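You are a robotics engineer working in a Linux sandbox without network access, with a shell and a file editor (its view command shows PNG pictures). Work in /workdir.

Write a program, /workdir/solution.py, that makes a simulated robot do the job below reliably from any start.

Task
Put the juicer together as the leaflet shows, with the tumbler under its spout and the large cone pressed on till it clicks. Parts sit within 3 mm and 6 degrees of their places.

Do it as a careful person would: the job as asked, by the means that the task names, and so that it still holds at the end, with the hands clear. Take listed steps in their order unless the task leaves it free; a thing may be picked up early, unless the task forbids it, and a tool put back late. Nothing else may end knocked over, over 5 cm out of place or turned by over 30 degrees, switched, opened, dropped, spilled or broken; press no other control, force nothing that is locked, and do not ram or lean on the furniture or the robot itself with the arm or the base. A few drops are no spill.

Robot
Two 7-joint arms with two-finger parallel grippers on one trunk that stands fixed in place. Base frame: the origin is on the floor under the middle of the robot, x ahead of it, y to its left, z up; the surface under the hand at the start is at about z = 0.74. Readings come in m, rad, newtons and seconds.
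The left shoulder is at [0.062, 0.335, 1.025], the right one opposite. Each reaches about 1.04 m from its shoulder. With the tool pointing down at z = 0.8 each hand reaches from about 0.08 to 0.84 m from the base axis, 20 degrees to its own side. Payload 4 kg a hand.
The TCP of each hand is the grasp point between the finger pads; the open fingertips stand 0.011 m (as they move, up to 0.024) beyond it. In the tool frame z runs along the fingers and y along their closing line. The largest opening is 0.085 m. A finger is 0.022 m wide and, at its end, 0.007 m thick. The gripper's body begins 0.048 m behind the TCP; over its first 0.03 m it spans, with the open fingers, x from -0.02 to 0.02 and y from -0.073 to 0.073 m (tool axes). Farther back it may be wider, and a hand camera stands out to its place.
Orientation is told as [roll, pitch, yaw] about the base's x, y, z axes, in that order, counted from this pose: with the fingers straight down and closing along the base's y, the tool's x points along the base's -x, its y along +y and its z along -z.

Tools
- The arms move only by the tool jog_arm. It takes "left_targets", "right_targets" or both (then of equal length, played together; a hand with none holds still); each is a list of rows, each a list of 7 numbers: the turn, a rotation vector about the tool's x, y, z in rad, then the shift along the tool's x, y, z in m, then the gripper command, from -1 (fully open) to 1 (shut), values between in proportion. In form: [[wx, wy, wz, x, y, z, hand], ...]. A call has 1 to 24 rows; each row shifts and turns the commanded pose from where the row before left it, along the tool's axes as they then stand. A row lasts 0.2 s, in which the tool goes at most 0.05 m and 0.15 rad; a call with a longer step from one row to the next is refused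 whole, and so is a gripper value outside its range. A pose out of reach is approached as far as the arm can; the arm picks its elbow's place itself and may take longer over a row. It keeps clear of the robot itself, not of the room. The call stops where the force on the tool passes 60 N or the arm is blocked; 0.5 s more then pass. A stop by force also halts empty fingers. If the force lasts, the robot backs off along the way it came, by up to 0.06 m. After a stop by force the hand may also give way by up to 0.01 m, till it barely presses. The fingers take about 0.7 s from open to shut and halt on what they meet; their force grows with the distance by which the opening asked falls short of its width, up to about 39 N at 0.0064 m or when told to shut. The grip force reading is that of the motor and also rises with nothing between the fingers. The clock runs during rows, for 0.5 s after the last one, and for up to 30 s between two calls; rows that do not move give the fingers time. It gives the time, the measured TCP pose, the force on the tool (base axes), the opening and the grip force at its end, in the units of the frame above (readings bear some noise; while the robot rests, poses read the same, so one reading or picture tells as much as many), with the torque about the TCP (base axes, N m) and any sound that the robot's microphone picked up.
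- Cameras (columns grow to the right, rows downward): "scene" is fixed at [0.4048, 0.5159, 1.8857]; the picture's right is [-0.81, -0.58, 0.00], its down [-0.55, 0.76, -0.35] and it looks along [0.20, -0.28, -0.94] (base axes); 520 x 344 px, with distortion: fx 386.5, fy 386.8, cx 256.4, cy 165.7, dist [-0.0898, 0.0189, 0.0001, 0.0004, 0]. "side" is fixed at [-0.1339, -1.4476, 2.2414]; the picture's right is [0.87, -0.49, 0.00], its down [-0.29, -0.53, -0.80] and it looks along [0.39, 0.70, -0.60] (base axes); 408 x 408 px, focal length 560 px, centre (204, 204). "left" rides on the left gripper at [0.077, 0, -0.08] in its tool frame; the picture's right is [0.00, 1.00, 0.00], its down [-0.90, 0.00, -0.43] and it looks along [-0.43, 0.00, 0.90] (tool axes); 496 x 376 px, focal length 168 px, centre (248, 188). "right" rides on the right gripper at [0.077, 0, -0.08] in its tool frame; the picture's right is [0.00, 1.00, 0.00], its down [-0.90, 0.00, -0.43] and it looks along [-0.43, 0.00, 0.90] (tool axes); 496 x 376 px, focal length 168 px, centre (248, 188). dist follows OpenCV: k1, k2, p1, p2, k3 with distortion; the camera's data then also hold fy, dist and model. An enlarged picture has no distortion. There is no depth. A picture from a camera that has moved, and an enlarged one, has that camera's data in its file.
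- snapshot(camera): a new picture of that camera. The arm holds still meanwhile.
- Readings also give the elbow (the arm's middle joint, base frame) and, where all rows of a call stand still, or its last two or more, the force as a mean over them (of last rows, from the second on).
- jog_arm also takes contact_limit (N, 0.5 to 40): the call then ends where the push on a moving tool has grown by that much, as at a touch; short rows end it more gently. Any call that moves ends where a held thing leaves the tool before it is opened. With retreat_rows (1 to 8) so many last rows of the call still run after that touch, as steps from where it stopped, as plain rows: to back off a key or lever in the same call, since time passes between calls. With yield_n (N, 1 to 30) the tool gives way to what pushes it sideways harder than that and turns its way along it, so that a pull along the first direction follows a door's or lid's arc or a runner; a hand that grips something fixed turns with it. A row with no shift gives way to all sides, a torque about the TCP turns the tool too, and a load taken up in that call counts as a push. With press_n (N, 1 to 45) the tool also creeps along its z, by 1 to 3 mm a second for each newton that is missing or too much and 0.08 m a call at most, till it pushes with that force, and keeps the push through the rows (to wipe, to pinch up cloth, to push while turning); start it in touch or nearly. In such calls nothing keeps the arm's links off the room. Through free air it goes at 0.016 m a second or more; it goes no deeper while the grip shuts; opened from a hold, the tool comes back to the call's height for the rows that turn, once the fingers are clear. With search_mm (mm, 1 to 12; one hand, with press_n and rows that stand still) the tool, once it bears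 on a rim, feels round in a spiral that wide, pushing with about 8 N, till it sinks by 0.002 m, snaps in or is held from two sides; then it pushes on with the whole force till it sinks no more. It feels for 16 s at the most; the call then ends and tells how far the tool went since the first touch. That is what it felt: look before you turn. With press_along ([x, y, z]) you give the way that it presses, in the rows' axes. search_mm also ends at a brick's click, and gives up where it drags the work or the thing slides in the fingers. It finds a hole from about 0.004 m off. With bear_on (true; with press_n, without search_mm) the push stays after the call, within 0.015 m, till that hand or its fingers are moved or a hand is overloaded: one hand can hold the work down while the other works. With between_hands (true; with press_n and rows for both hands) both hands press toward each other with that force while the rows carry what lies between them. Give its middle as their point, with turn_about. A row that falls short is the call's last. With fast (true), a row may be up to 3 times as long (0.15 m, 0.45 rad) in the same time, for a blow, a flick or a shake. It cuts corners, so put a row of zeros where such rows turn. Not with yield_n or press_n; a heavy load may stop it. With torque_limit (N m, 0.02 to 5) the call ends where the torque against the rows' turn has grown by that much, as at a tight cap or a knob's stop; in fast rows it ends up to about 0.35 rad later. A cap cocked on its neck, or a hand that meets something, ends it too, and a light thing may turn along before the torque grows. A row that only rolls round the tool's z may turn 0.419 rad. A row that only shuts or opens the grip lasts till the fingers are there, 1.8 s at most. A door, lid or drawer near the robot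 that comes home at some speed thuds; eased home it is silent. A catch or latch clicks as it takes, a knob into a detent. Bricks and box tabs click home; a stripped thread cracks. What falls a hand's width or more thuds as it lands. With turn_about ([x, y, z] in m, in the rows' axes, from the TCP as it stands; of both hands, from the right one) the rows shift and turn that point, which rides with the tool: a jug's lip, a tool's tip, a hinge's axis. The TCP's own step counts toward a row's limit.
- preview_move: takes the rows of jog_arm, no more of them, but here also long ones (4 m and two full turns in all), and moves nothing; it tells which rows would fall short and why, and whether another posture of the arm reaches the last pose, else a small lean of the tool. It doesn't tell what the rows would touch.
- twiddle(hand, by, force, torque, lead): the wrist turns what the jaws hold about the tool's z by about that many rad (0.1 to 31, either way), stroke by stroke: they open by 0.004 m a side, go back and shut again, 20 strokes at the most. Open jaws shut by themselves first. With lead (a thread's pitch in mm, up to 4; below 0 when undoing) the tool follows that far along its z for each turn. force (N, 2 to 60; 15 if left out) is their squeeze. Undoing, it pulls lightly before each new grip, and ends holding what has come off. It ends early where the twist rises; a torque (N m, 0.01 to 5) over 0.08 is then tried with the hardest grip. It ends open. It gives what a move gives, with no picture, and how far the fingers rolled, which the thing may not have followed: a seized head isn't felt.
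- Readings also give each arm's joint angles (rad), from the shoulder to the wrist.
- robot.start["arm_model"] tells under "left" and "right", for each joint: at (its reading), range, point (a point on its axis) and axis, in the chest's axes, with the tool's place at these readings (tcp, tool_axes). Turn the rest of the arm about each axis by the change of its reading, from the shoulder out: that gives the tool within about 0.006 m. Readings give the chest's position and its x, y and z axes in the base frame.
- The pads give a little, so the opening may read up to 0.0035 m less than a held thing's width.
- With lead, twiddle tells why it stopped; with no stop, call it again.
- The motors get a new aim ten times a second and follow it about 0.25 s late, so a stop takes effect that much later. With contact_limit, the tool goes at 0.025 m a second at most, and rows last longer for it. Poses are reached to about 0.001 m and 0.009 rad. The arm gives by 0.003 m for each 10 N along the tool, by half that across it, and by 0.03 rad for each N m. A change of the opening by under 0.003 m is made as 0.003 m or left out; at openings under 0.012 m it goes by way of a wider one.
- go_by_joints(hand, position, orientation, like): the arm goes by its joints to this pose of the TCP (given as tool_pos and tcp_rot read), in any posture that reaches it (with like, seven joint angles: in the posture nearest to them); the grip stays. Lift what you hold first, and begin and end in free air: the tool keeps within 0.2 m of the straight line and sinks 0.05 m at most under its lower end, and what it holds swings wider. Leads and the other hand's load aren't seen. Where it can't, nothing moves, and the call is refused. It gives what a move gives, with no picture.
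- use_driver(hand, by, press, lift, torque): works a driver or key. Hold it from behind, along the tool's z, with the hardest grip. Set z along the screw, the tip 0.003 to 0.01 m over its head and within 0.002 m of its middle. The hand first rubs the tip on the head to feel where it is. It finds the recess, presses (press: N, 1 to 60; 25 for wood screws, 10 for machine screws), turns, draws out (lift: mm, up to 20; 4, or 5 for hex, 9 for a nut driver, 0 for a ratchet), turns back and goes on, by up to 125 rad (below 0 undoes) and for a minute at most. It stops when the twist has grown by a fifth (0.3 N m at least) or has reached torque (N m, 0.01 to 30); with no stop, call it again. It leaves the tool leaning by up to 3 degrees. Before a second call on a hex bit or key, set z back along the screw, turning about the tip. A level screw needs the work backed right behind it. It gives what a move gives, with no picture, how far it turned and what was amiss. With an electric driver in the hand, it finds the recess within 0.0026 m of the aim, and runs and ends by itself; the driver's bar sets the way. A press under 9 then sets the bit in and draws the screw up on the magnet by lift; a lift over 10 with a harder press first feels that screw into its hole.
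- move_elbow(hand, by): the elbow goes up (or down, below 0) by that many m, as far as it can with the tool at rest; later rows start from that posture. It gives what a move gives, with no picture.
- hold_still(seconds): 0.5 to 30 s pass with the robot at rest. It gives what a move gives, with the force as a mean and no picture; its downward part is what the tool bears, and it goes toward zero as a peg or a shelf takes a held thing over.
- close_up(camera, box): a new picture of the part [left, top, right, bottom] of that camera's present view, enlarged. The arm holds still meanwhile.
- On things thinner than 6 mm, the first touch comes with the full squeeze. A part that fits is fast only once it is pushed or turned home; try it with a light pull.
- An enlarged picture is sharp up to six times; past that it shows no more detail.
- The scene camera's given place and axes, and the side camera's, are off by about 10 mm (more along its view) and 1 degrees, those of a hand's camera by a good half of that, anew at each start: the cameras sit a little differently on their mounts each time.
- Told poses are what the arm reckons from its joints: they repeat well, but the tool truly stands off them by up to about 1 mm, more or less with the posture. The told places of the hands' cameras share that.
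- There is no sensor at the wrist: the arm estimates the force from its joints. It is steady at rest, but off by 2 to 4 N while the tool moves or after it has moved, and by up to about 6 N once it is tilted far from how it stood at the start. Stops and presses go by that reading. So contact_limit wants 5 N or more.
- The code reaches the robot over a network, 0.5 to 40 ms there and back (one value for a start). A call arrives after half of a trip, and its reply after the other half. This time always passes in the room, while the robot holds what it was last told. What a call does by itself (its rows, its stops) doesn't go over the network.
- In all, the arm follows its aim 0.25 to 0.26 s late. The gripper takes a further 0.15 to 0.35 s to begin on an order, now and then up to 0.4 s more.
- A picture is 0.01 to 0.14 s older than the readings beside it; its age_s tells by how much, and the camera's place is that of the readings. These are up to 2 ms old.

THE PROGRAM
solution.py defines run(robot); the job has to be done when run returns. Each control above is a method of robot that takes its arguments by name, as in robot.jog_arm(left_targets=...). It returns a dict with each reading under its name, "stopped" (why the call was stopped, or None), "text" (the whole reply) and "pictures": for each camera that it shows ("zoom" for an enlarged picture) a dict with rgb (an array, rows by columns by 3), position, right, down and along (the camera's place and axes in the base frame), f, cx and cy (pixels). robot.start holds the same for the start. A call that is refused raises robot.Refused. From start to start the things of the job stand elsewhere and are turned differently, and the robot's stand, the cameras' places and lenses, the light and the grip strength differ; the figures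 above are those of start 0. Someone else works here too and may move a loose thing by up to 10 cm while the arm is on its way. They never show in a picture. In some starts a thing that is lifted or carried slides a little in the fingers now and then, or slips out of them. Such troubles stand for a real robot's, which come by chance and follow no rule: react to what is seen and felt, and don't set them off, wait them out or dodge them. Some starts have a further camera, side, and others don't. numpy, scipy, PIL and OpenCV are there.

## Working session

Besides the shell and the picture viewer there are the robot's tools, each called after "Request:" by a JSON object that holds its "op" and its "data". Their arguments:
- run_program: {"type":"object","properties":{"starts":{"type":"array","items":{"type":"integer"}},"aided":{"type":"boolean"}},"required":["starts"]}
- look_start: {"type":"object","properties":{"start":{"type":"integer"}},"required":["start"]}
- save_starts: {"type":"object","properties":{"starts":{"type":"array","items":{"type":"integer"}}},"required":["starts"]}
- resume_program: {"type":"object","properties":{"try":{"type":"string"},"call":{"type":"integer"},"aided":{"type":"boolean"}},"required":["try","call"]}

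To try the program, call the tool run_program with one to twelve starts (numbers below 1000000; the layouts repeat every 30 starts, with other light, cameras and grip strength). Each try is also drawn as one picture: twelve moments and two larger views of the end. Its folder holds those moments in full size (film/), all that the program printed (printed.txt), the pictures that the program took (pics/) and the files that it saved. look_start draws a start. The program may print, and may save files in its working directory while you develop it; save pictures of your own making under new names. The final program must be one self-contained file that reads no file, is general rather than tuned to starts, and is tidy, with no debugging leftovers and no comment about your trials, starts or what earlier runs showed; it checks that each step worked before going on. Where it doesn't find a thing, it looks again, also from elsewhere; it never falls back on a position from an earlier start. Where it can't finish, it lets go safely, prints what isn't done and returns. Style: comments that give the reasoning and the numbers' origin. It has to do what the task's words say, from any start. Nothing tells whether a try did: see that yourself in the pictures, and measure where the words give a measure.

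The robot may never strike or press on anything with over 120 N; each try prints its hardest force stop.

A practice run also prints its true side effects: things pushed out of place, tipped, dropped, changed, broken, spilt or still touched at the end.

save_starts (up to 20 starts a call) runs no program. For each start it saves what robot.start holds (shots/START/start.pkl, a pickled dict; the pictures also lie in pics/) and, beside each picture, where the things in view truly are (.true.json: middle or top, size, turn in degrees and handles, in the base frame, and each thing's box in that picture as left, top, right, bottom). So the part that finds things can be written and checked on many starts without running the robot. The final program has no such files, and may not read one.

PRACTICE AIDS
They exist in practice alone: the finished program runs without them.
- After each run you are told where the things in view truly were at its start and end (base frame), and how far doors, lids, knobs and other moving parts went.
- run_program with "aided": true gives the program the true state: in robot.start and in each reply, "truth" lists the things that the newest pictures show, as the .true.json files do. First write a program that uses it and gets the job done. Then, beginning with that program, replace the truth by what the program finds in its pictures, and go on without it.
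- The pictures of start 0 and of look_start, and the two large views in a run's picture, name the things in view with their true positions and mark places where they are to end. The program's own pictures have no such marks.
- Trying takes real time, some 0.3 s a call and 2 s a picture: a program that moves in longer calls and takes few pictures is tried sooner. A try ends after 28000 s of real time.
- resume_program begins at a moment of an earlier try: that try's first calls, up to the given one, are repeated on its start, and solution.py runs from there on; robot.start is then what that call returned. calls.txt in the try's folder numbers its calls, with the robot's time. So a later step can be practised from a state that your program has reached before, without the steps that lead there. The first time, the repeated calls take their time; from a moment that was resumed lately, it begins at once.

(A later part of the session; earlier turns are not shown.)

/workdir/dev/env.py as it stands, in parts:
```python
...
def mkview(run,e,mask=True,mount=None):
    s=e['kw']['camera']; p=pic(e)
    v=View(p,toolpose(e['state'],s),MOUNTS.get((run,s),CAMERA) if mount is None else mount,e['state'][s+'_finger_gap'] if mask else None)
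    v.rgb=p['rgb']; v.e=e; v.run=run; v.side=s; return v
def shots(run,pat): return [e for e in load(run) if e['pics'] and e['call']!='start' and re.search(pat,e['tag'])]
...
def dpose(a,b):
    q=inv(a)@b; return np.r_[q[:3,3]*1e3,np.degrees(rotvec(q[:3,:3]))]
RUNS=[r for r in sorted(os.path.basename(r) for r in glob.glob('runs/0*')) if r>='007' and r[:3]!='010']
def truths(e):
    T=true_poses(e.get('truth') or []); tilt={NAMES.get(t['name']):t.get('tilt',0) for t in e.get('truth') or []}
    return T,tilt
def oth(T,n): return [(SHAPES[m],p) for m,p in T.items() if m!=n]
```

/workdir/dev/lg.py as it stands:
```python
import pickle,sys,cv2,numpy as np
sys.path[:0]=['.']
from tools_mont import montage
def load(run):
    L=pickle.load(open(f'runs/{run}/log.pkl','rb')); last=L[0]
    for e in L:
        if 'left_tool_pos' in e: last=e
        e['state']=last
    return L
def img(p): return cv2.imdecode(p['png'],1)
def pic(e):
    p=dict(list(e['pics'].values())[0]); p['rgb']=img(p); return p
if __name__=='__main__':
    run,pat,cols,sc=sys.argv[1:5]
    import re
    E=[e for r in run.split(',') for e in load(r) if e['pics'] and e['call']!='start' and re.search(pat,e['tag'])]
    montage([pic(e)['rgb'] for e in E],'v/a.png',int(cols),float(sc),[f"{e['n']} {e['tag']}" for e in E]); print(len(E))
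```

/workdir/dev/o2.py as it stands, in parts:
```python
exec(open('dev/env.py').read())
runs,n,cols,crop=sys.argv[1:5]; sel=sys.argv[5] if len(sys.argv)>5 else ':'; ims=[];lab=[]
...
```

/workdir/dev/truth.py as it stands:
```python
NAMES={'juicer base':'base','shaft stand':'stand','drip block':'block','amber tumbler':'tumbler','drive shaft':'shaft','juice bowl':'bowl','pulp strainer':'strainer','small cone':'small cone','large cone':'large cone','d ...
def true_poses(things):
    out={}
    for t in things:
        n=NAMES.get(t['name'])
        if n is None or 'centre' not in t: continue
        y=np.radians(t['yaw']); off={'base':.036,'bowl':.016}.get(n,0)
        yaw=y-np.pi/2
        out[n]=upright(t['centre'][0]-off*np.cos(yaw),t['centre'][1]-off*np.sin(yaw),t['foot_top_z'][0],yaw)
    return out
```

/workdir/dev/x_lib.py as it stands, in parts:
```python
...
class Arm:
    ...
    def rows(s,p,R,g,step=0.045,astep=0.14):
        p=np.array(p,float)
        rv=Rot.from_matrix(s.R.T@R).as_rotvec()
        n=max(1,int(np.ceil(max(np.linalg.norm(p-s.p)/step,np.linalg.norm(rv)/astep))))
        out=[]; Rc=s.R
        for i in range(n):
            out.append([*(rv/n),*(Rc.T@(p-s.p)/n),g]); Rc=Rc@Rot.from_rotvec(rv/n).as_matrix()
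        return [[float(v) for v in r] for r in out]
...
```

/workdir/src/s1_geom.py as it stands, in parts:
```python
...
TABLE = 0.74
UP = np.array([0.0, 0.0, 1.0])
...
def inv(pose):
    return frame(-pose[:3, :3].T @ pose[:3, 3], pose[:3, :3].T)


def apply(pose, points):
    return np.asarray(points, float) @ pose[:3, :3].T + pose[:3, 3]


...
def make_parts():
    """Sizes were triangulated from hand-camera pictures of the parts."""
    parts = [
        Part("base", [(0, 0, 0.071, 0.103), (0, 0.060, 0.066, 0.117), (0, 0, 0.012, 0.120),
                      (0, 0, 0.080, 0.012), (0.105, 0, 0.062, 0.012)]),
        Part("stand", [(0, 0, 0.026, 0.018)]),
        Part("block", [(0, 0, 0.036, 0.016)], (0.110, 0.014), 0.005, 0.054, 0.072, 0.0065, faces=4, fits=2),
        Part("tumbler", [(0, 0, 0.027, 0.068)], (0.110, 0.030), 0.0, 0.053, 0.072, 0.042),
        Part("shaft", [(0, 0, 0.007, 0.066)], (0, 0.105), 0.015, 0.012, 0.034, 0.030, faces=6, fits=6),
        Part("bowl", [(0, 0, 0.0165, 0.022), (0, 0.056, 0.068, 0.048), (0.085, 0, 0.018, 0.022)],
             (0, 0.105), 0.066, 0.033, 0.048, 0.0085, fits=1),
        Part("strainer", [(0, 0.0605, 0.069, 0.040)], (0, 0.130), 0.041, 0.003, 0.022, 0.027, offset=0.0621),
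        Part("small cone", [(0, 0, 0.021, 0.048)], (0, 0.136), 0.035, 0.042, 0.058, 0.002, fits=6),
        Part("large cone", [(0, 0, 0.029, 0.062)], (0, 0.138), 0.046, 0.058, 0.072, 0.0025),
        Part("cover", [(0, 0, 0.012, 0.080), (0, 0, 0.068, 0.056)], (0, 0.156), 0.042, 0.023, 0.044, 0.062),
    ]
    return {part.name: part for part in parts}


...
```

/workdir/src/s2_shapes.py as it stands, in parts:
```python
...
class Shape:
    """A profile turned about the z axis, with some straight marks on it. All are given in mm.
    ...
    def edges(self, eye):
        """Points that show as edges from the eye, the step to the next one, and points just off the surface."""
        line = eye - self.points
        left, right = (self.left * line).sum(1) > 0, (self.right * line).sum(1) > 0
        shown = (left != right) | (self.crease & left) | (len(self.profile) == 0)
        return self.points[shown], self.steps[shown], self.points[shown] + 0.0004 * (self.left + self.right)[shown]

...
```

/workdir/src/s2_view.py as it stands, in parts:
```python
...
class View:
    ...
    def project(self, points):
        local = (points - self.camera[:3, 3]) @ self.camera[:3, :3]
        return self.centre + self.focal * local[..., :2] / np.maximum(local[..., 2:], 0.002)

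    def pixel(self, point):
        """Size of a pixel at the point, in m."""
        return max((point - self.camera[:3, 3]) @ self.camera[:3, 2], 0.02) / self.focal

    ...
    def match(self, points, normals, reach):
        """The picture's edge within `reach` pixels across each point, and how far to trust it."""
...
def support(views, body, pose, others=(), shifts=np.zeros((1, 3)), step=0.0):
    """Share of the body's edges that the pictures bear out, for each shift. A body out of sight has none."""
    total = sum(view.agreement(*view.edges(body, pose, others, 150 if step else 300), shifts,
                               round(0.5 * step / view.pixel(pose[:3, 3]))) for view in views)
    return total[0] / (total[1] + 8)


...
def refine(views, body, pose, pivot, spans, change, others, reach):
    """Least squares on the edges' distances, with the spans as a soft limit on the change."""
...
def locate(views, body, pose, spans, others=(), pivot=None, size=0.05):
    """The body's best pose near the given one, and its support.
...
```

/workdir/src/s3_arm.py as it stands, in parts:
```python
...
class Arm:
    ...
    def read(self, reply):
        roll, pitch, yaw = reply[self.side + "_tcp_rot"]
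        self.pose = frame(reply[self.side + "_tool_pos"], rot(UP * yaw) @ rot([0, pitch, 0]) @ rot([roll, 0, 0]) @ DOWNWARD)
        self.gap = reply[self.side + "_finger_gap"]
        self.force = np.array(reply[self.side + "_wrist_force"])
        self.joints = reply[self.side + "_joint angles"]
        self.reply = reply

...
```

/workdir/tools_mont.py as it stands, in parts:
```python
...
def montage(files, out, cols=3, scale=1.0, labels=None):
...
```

View /workdir/v/a.png

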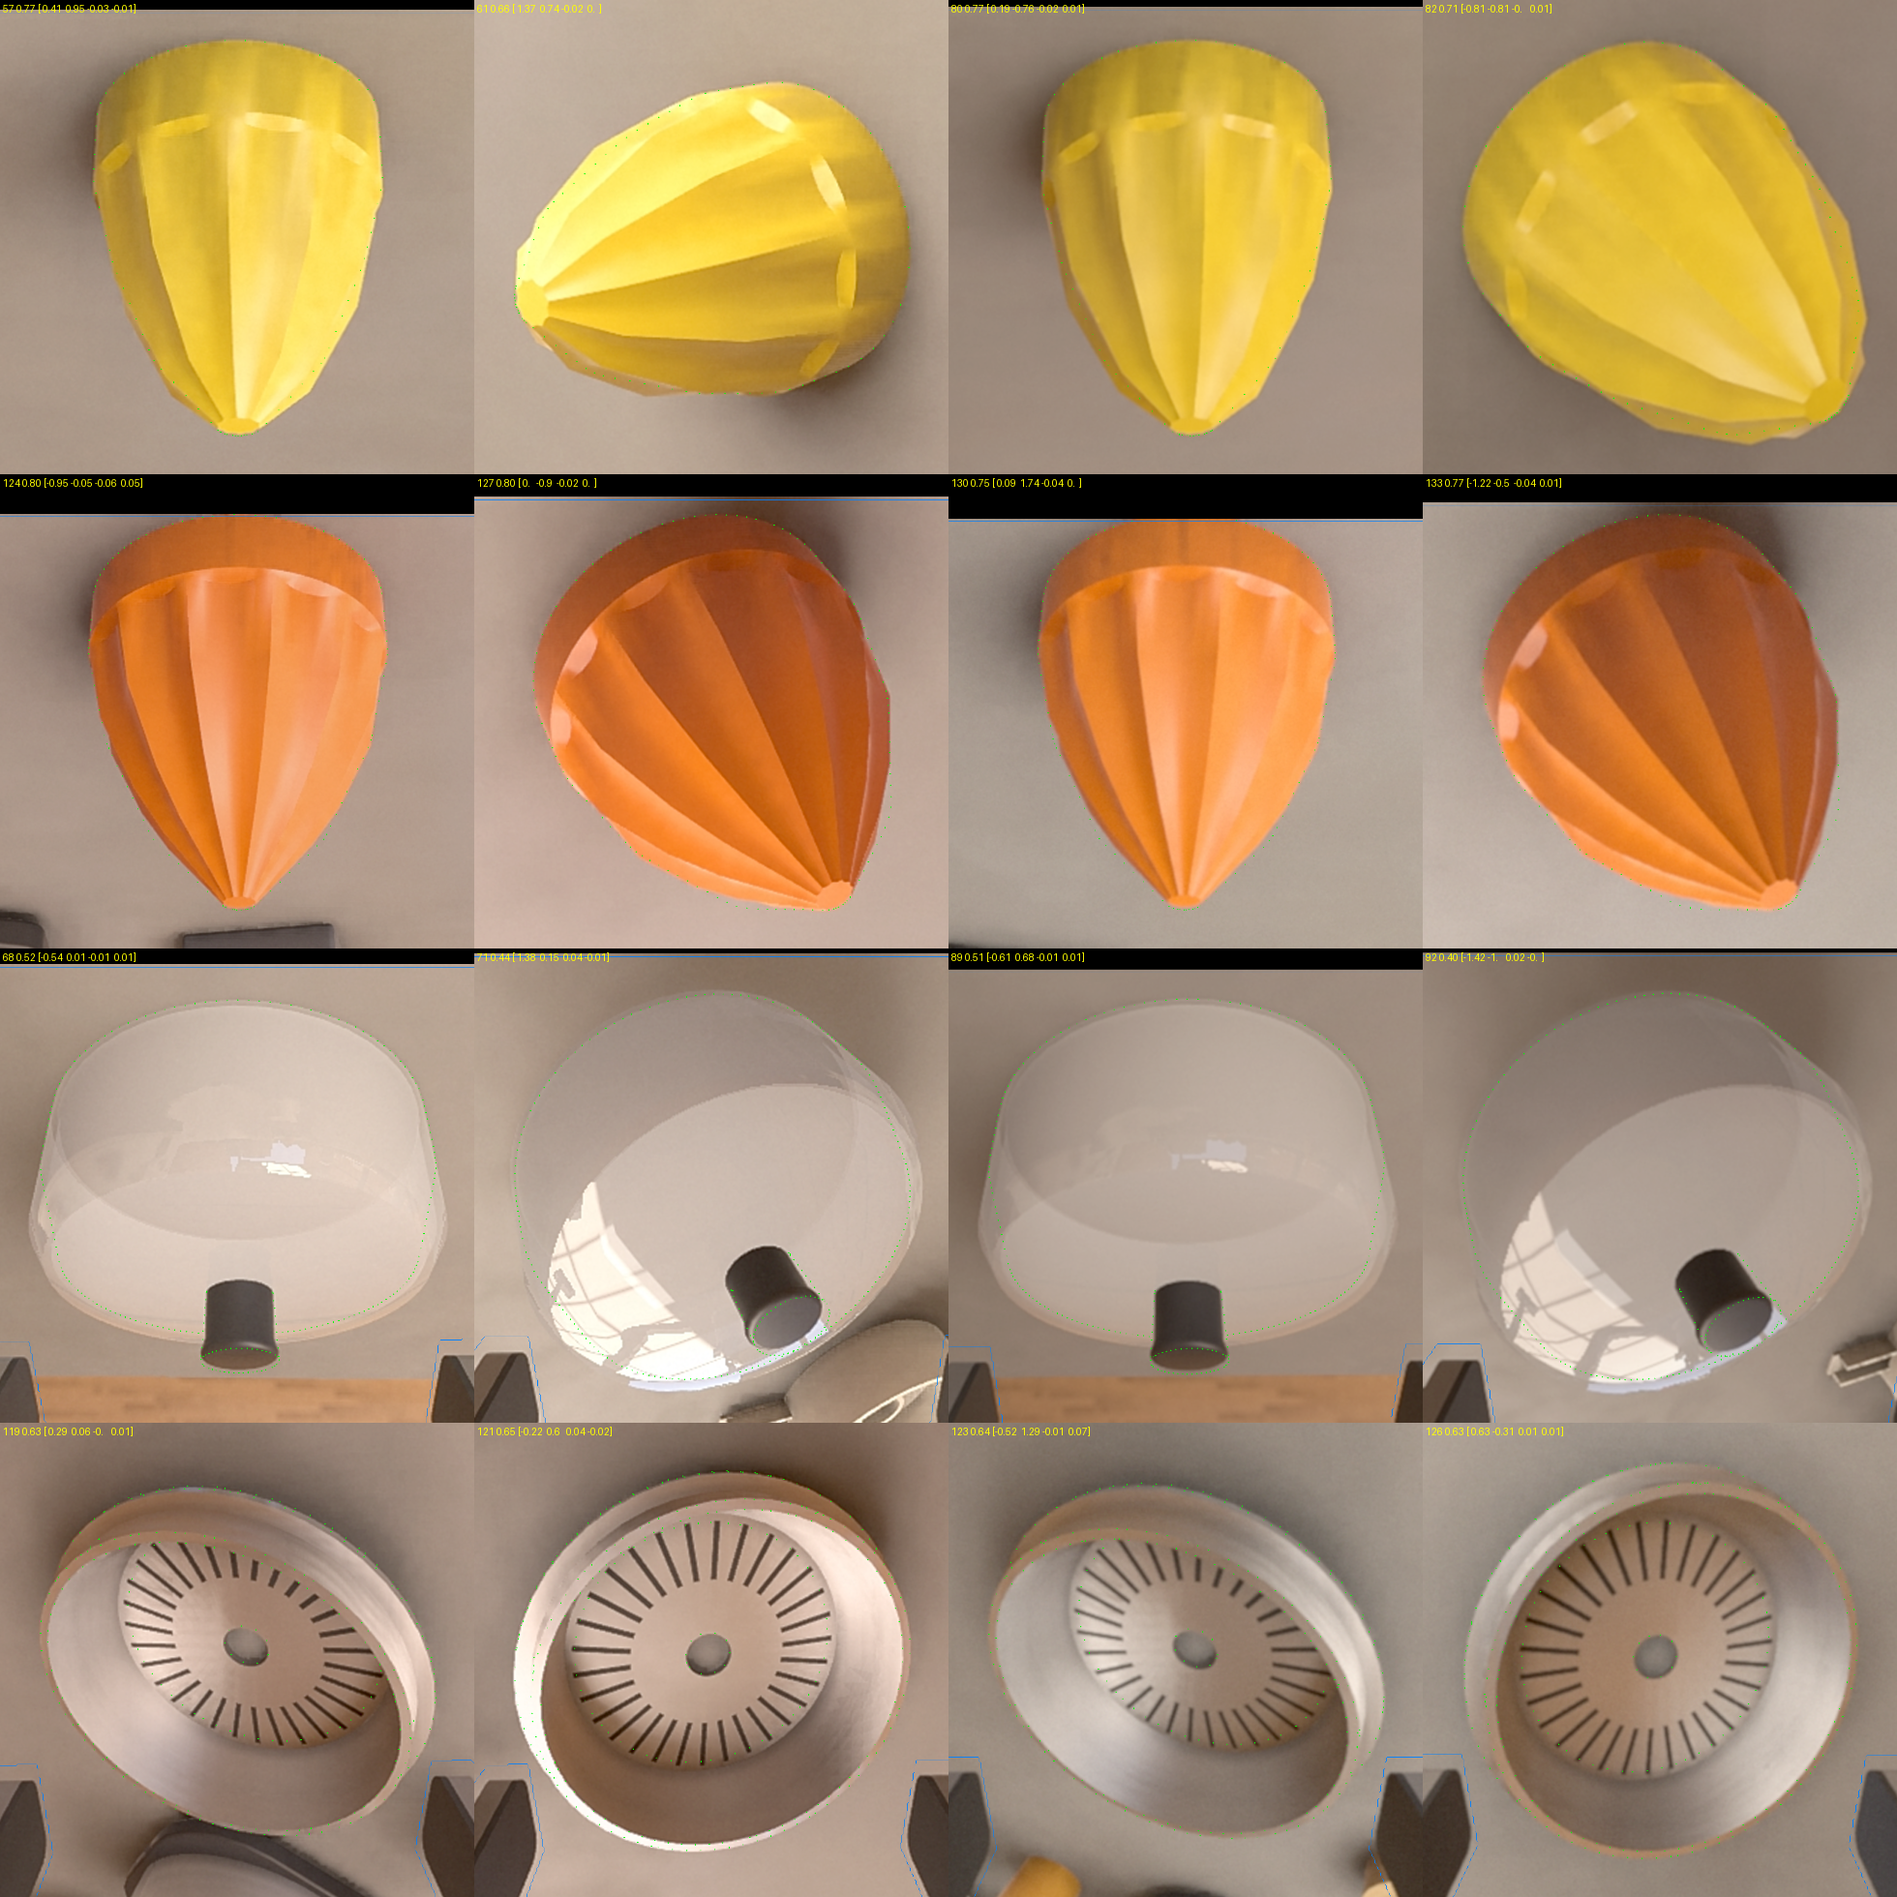

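```bash
cd /workdir; cat > dev/tune.py <<'E'
exec(open('dev/env.py').read())
def data(m):
    V=[]
    for run in RUNS:
        if run[:3] in('009',): continue
        k='shaft' if m=='stand' else m
        pat=f'^(pre|shape) {k}$' if m!='base' else '^(shape base|base before (block|tumbler|shaft))'
        for e in shots(run,pat):
            T,tl=truths(e)
            if m in T and tl[m]<1 and not(run[:3]=='011' and m not in('base','bowl')):
                v=mkview(run,e); v.T=T; v.P=T[m].copy(); v.P[2,3]=.744 if m=='shaft' else TABLE; v.P0=v.P; V.append(v)
    return V
def tune(m,prof,fixed=(),its=4,reach=2.5,**kw):
    prof=np.array(prof,float); V=data(m); p0=prof.copy()
    for it in range(its):
        S=Shape(prof,**kw); body=[(S,np.eye(4))]; n=len(prof); rows=[];rhs=[];ws=[]; sc=[];dd=[]
        for v in V:
            O=oth(v.T,m); v.P=refine([v],body,v.P0,v.P0,np.array([.0006,.0006,.0002,0,0,.01]),np.zeros(6),O,.002)
            sc.append(support([v],body,v.P,O)[0]); dd.append(dpose(v.P0,v.P))
            pts,nr=v.edges(body,v.P,O); px=max(2,round(reach*1e-3*(1-.6*it/its)/v.pixel(v.P[:3,3])))
            f,tr=v.match(pts,nr,px); miss=((v.project(pts)-f)*nr).sum(1)
            q=apply(inv(v.P),pts)*1e3; rho=np.hypot(q[:,0],q[:,1]); rad=np.c_[q[:,:2]/rho[:,None],0*rho]@v.P[:3,:3].T
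            jr=((v.project(pts+1e-3*rad)-v.project(pts))*nr).sum(1); jz=((v.project(pts+1e-3*UP)-v.project(pts))*nr).sum(1)
            d=np.diff(prof[:,:2],axis=0); rel=np.c_[rho,q[:,2]][:,None]-prof[:-1,:2]; sh=np.clip((rel*d).sum(2)/(d*d).sum(1),0,1)
            dist=np.linalg.norm(rel-sh[...,None]*d,axis=2); k=dist.argmin(1); i=np.arange(len(k)); s=sh[i,k]
            J=np.zeros((len(k),n,2)); J[i,k]=np.c_[jr,jz]*(1-s)[:,None]; J[i,k+1]=np.c_[jr,jz]*s[:,None]
            mmpx=v.pixel(v.P[:3,3])*1e3
            rows.append(J.reshape(len(k),-1)*mmpx); rhs.append(miss*mmpx); ws.append(tr*(dist[i,k]<.3)/(1+(miss/(.5*px))**2))
        J=np.concatenate(rows); r=np.concatenate(rhs); w=np.concatenate(ws)
        lam=np.full((n,2),8.); lam[prof[:,0]==0,0]=1e9; lam[p0[:,1]==0,1]=1e9
        for i,j in fixed: lam[i,j]=1e9
        H=J.T@(J*w[:,None]); dx=-np.linalg.solve(H+np.diag(lam.ravel()),J.T@(w*r)).reshape(n,2)
        prof[:,:2]+=dx; prof[-1,1]=prof[-2,1] if prof[-1,0]==0 else prof[-1,1]
    dd=np.array(dd); print(m,len(V),'support',np.percentile(sc,[0,10,50]),'rms',np.sqrt((w*r*r).sum()/w.sum()).round(2),'pose sd',dd.std(0)[[0,1,2,5]])
    print('  ',[(round(float(a),1),round(float(b),1),int(c)) for a,b,c in prof]); print('   weight',np.diag(H).reshape(n,2)[:,0].round())
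if __name__=='__main__':
    tune('small cone',[(0,0,0),(21,0,0),(21,12,0),(17.5,27,0),(10.5,42,0),(3.5,48,0),(0,48,0)])
    tune('large cone',[(0,0,0),(29,0,0),(29,12,0),(25,29,0),(16,46,0),(3.5,62,0),(0,62,0)])
    tune('cover',[(0,0,0),(68,0,0),(68,44,0),(60,55,0),(10.8,58,0),(10.8,74,0),(12,77,0),(11,80,0),(0,80,0)],reach=4,its=6)
    tune('strainer',[(8.8,0,0),(55,0,0),(60,22,0),(69,22,0),(69,24,1),(63.5,24,0),(63.5,40,1),(60.7,40,1),(53.5,2,1),(8.8,2,1),(8.8,0,0)])
    tune('bowl',[(13.1,0,0),(58,0,0),(59,14,0),(68,48,1),(64.7,48,1),(55,6,1),(16.5,6,0),(16.5,22,1),(13.1,22,1),(13.1,0,0)])
    tune('tumbler',[(0,0,0),(23,0,0),(27,67,0),(26,68,1),(23.8,68,1),(20,5,1),(0,5,0)],reach=1.2)
    tune('stand',[(0,0,0),(26,0,0),(26,18,1),(7.6,18,1),(7.6,4,0),(0,4,0)])
    tune('base',[(0,12,0),(72,12,0),(65,105,1),(65,116,1),(60,116,1),(60,105,1),(12,105,0),(12,120,1),(0,120,0)])
E
time python dev/tune.py
```

```text
small cone 13 support [0.72 0.73 0.8 ] rms 0.2 pose sd [0.7  0.65 0.05 0.01]
   [(0.0, 0.0, 0), (21.0, 0.0, 0), (21.0, 12.0, 0), (17.0, 27.7, 0), (10.2, 41.2, 0), (3.2, 47.7, 0), (0.0, 48.0, 0)]
   weight [  0. 227. 295. 104.  78.  21.   0.]
large cone 13 support [0.7  0.76 0.82] rms 0.23 pose sd [0.55 0.78 0.08 0.01]
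   [(0.0, 0.0, 0), (29.1, -0.0, 0), (29.0, 12.1, 0), (24.3, 30.2, 0), (16.0, 45.9, 0), (3.4, 61.3, 0), (0.0, 62.0, 0)]
   weight [  0. 289. 664. 166.  57.  34.   0.]
cover 12 support [0.59 0.67 0.84] rms 0.38 pose sd [0.53 0.55 0.11 0.02]
   [(0.0, -0.0, 0), (67.8, -0.0, 0), (67.8, 42.1, 0), (62.2, 53.2, 0), (10.6, 58.5, 0), (11.1, 73.5, 0), (11.8, 78.6, 0), (11.0, 79.2, 0), (0.0, 80.0, 0)]
   weight [   0.  394. 1086.  257.   62.  144.  599.   13.    0.]
strainer 11 support [0.73 0.74 0.78] rms 0.24 pose sd [0.4  0.65 0.08 0.02]
   [(8.8, 0.0, 0), (55.0, 0.0, 0), (60.0, 22.0, 0), (68.7, 22.3, 0), (69.2, 24.5, 1), (63.9, 24.0, 0), (63.9, 39.9, 1), (60.8, 39.9, 1), (53.5, 3.5, 1), (8.8, 3.3, 1), (8.7, 0.0, 0)]
   weight [  0.   0.   0.  49. 406.  20. 758. 786. 291.  70.   4.]
bowl 34 support [0.72 0.77 0.82] rms 0.21 pose sd [0.4  0.65 0.17 0.03]
   [(13.1, -0.0, 0), (59.1, 0.0, 0), (60.3, 13.9, 0), (68.0, 48.0, 1), (64.7, 48.1, 1), (56.7, 4.1, 1), (16.5, 6.1, 0), (16.6, 21.8, 1), (13.0, 22.0, 1), (11.9, 0.0, 0)]
   weight [   0.  103.   58. 3411. 2752.  977.   54.  672.  523.    7.]
tumbler 15 support [-0.14  0.31  0.9 ] rms 0.13 pose sd [0.45 0.43 0.1  0.02]
   [(0.0, 0.0, 0), (23.3, -0.0, 0), (27.0, 67.6, 0), (25.4, 68.7, 1), (23.9, 67.7, 1), (19.8, 3.3, 1), (-0.0, 5.0, 0)]
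   weight [   0.  206. 1187. 1371. 1444.  189.    0.]
stand 14 support [0.79 0.81 0.87] rms 0.12 pose sd [0.54 0.68 0.05 0.01]
   [(0.0, 0.0, 0), (25.9, -0.0, 0), (25.9, 17.9, 1), (7.7, 17.9, 1), (6.7, 4.0, 0), (0.0, 4.0, 0)]
   weight [   0.  423. 1341.  436.   30.    0.]
base 95 support [0.46 0.57 0.7 ] rms 0.61 pose sd [0.64 0.73 0.1  0.02]
   [(0.0, 12.0, 0), (71.9, 14.4, 0), (66.2, 104.9, 1), (66.3, 116.6, 1), (60.4, 115.9, 1), (60.7, 104.9, 1), (11.3, 105.5, 0), (11.8, 120.0, 1), (0.0, 120.0, 0)]
   weight [   0. 1285. 2627. 4418. 6572. 4559.  236. 1762.    0.]
real	0m31.449s
user	0m31.404s
sys	0m1.235s
```

```bash
cd /workdir; cat > dev/o3.py <<'E'
exec(open('dev/tune.py').read().split("if __name__")[0])
def ortho(v,P,z,x0,x1,y0,y1,k=5,g=10):
    X,Y=np.meshgrid(np.arange(x0,x1,1/k),np.arange(y0,y1,1/k))
    u=v.project(apply(P,np.dstack([X,Y,np.full(X.shape,z)])/1e3)).astype(np.float32)
    im=cv2.remap((255*(v.rgb/255.)**.55).astype(np.uint8),u,None,cv2.INTER_CUBIC)
    for x in range(-100,200,g):
        for y in range(-100,101,g):
            cv2.circle(im,(int((x-x0)*k),int((y-y0)*k)),2 if x%50 or y%50 else 4,(0,255,0),-1)
    return im
if __name__=='__main__':
    V=[v for v in data('base') if v.run[:3]=='012']; ims=[]
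    for v in V:
        e=apply(inv(v.P),v.camera[:3,3]); v.eye=e
    V.sort(key=lambda v:-v.eye[0])
    print([(v.e['n'],(v.eye*1e3).round()) for v in V[:12]])
    for v in [V[1],V[6],V[8],V[9]]:
        P=locate([v],one('base'),v.P,[.002,.002,.0001,0,0,.02])[0]
        ims.append(ortho(v,P,12,-30,160,-90,90,5))
    montage(ims,'v/a.png',2,1)
E
python dev/o3.py
```

```text
[(78, array([ 197., -150.,  189.])), (98, array([ 187., -144.,  186.])), (26, array([179., 169., 185.])), (33, array([175., 165., 191.])), (100, array([ 159., -115.,  237.])), (28, array([152., 138., 239.])), (106, array([118.,  88., 274.])), (36, array([ 75.,   5., 312.])), (46, array([ 68.,   3., 313.])), (50, array([ 56., -29., 313.])), (48, array([ 54.,  34., 313.])), (30, array([  40., -223.,  184.]))]
```

View /workdir/v/a.png

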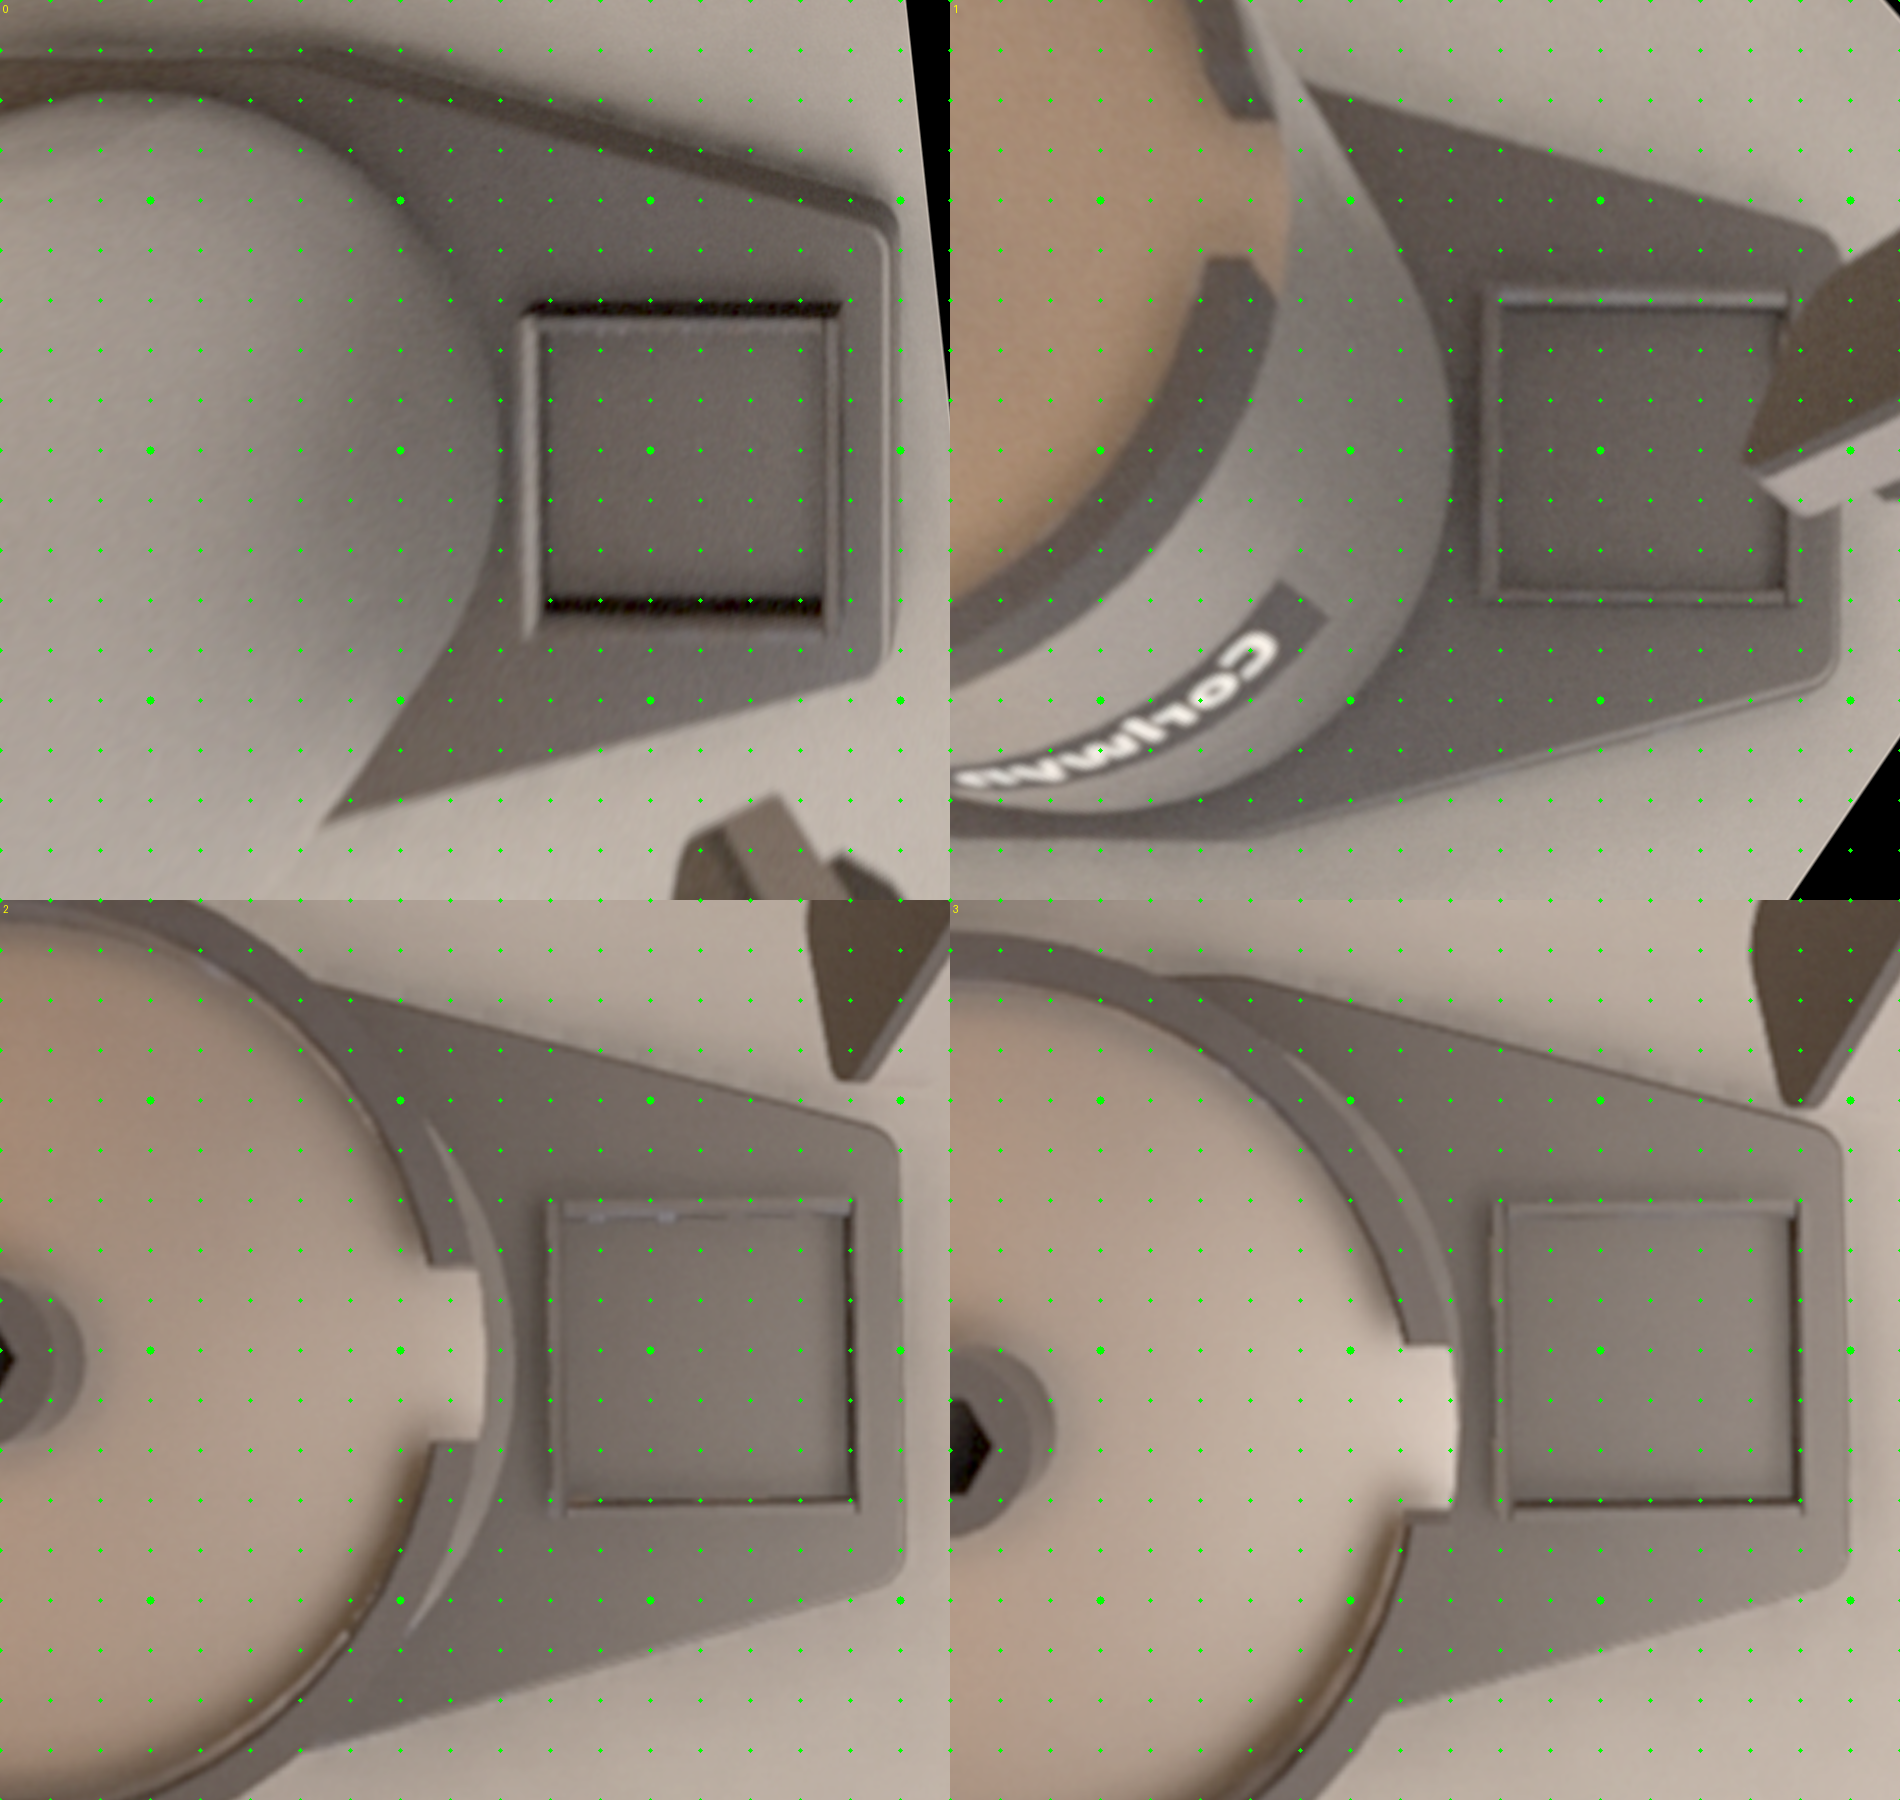

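```bash
cd /workdir; cat > dev/o4.py <<'E'
exec(open('dev/o3.py').read().split("\nif __name__")[0])
V=[v for v in data('bowl') if v.run[:3] in('011','012')]; ims=[]
for v in V: v.eye=apply(inv(v.P),v.camera[:3,3])
V.sort(key=lambda v:-v.eye[0]); lab=[]
for v in V[:9]:
    ims.append(ortho(v,v.P,10,35,115,-35,35,8,5)); lab.append(f"{v.e['n']} {(v.eye*1e3).round()}")
montage(ims,'v/a.png',3,1,lab); print(lab)
E
python dev/o4.py
```

```text
['64 [172.  81. 167.]', '61 [ 127. -129.  120.]', '43 [  85. -150.  120.]', '78 [ 77.  11. 217.]', '74 [ 76.  37. 218.]', '61 [  74. -154.  120.]', '45 [  69. -123.  161.]', '42 [  62. -118.  159.]', '63 [  62. -126.  160.]']
```

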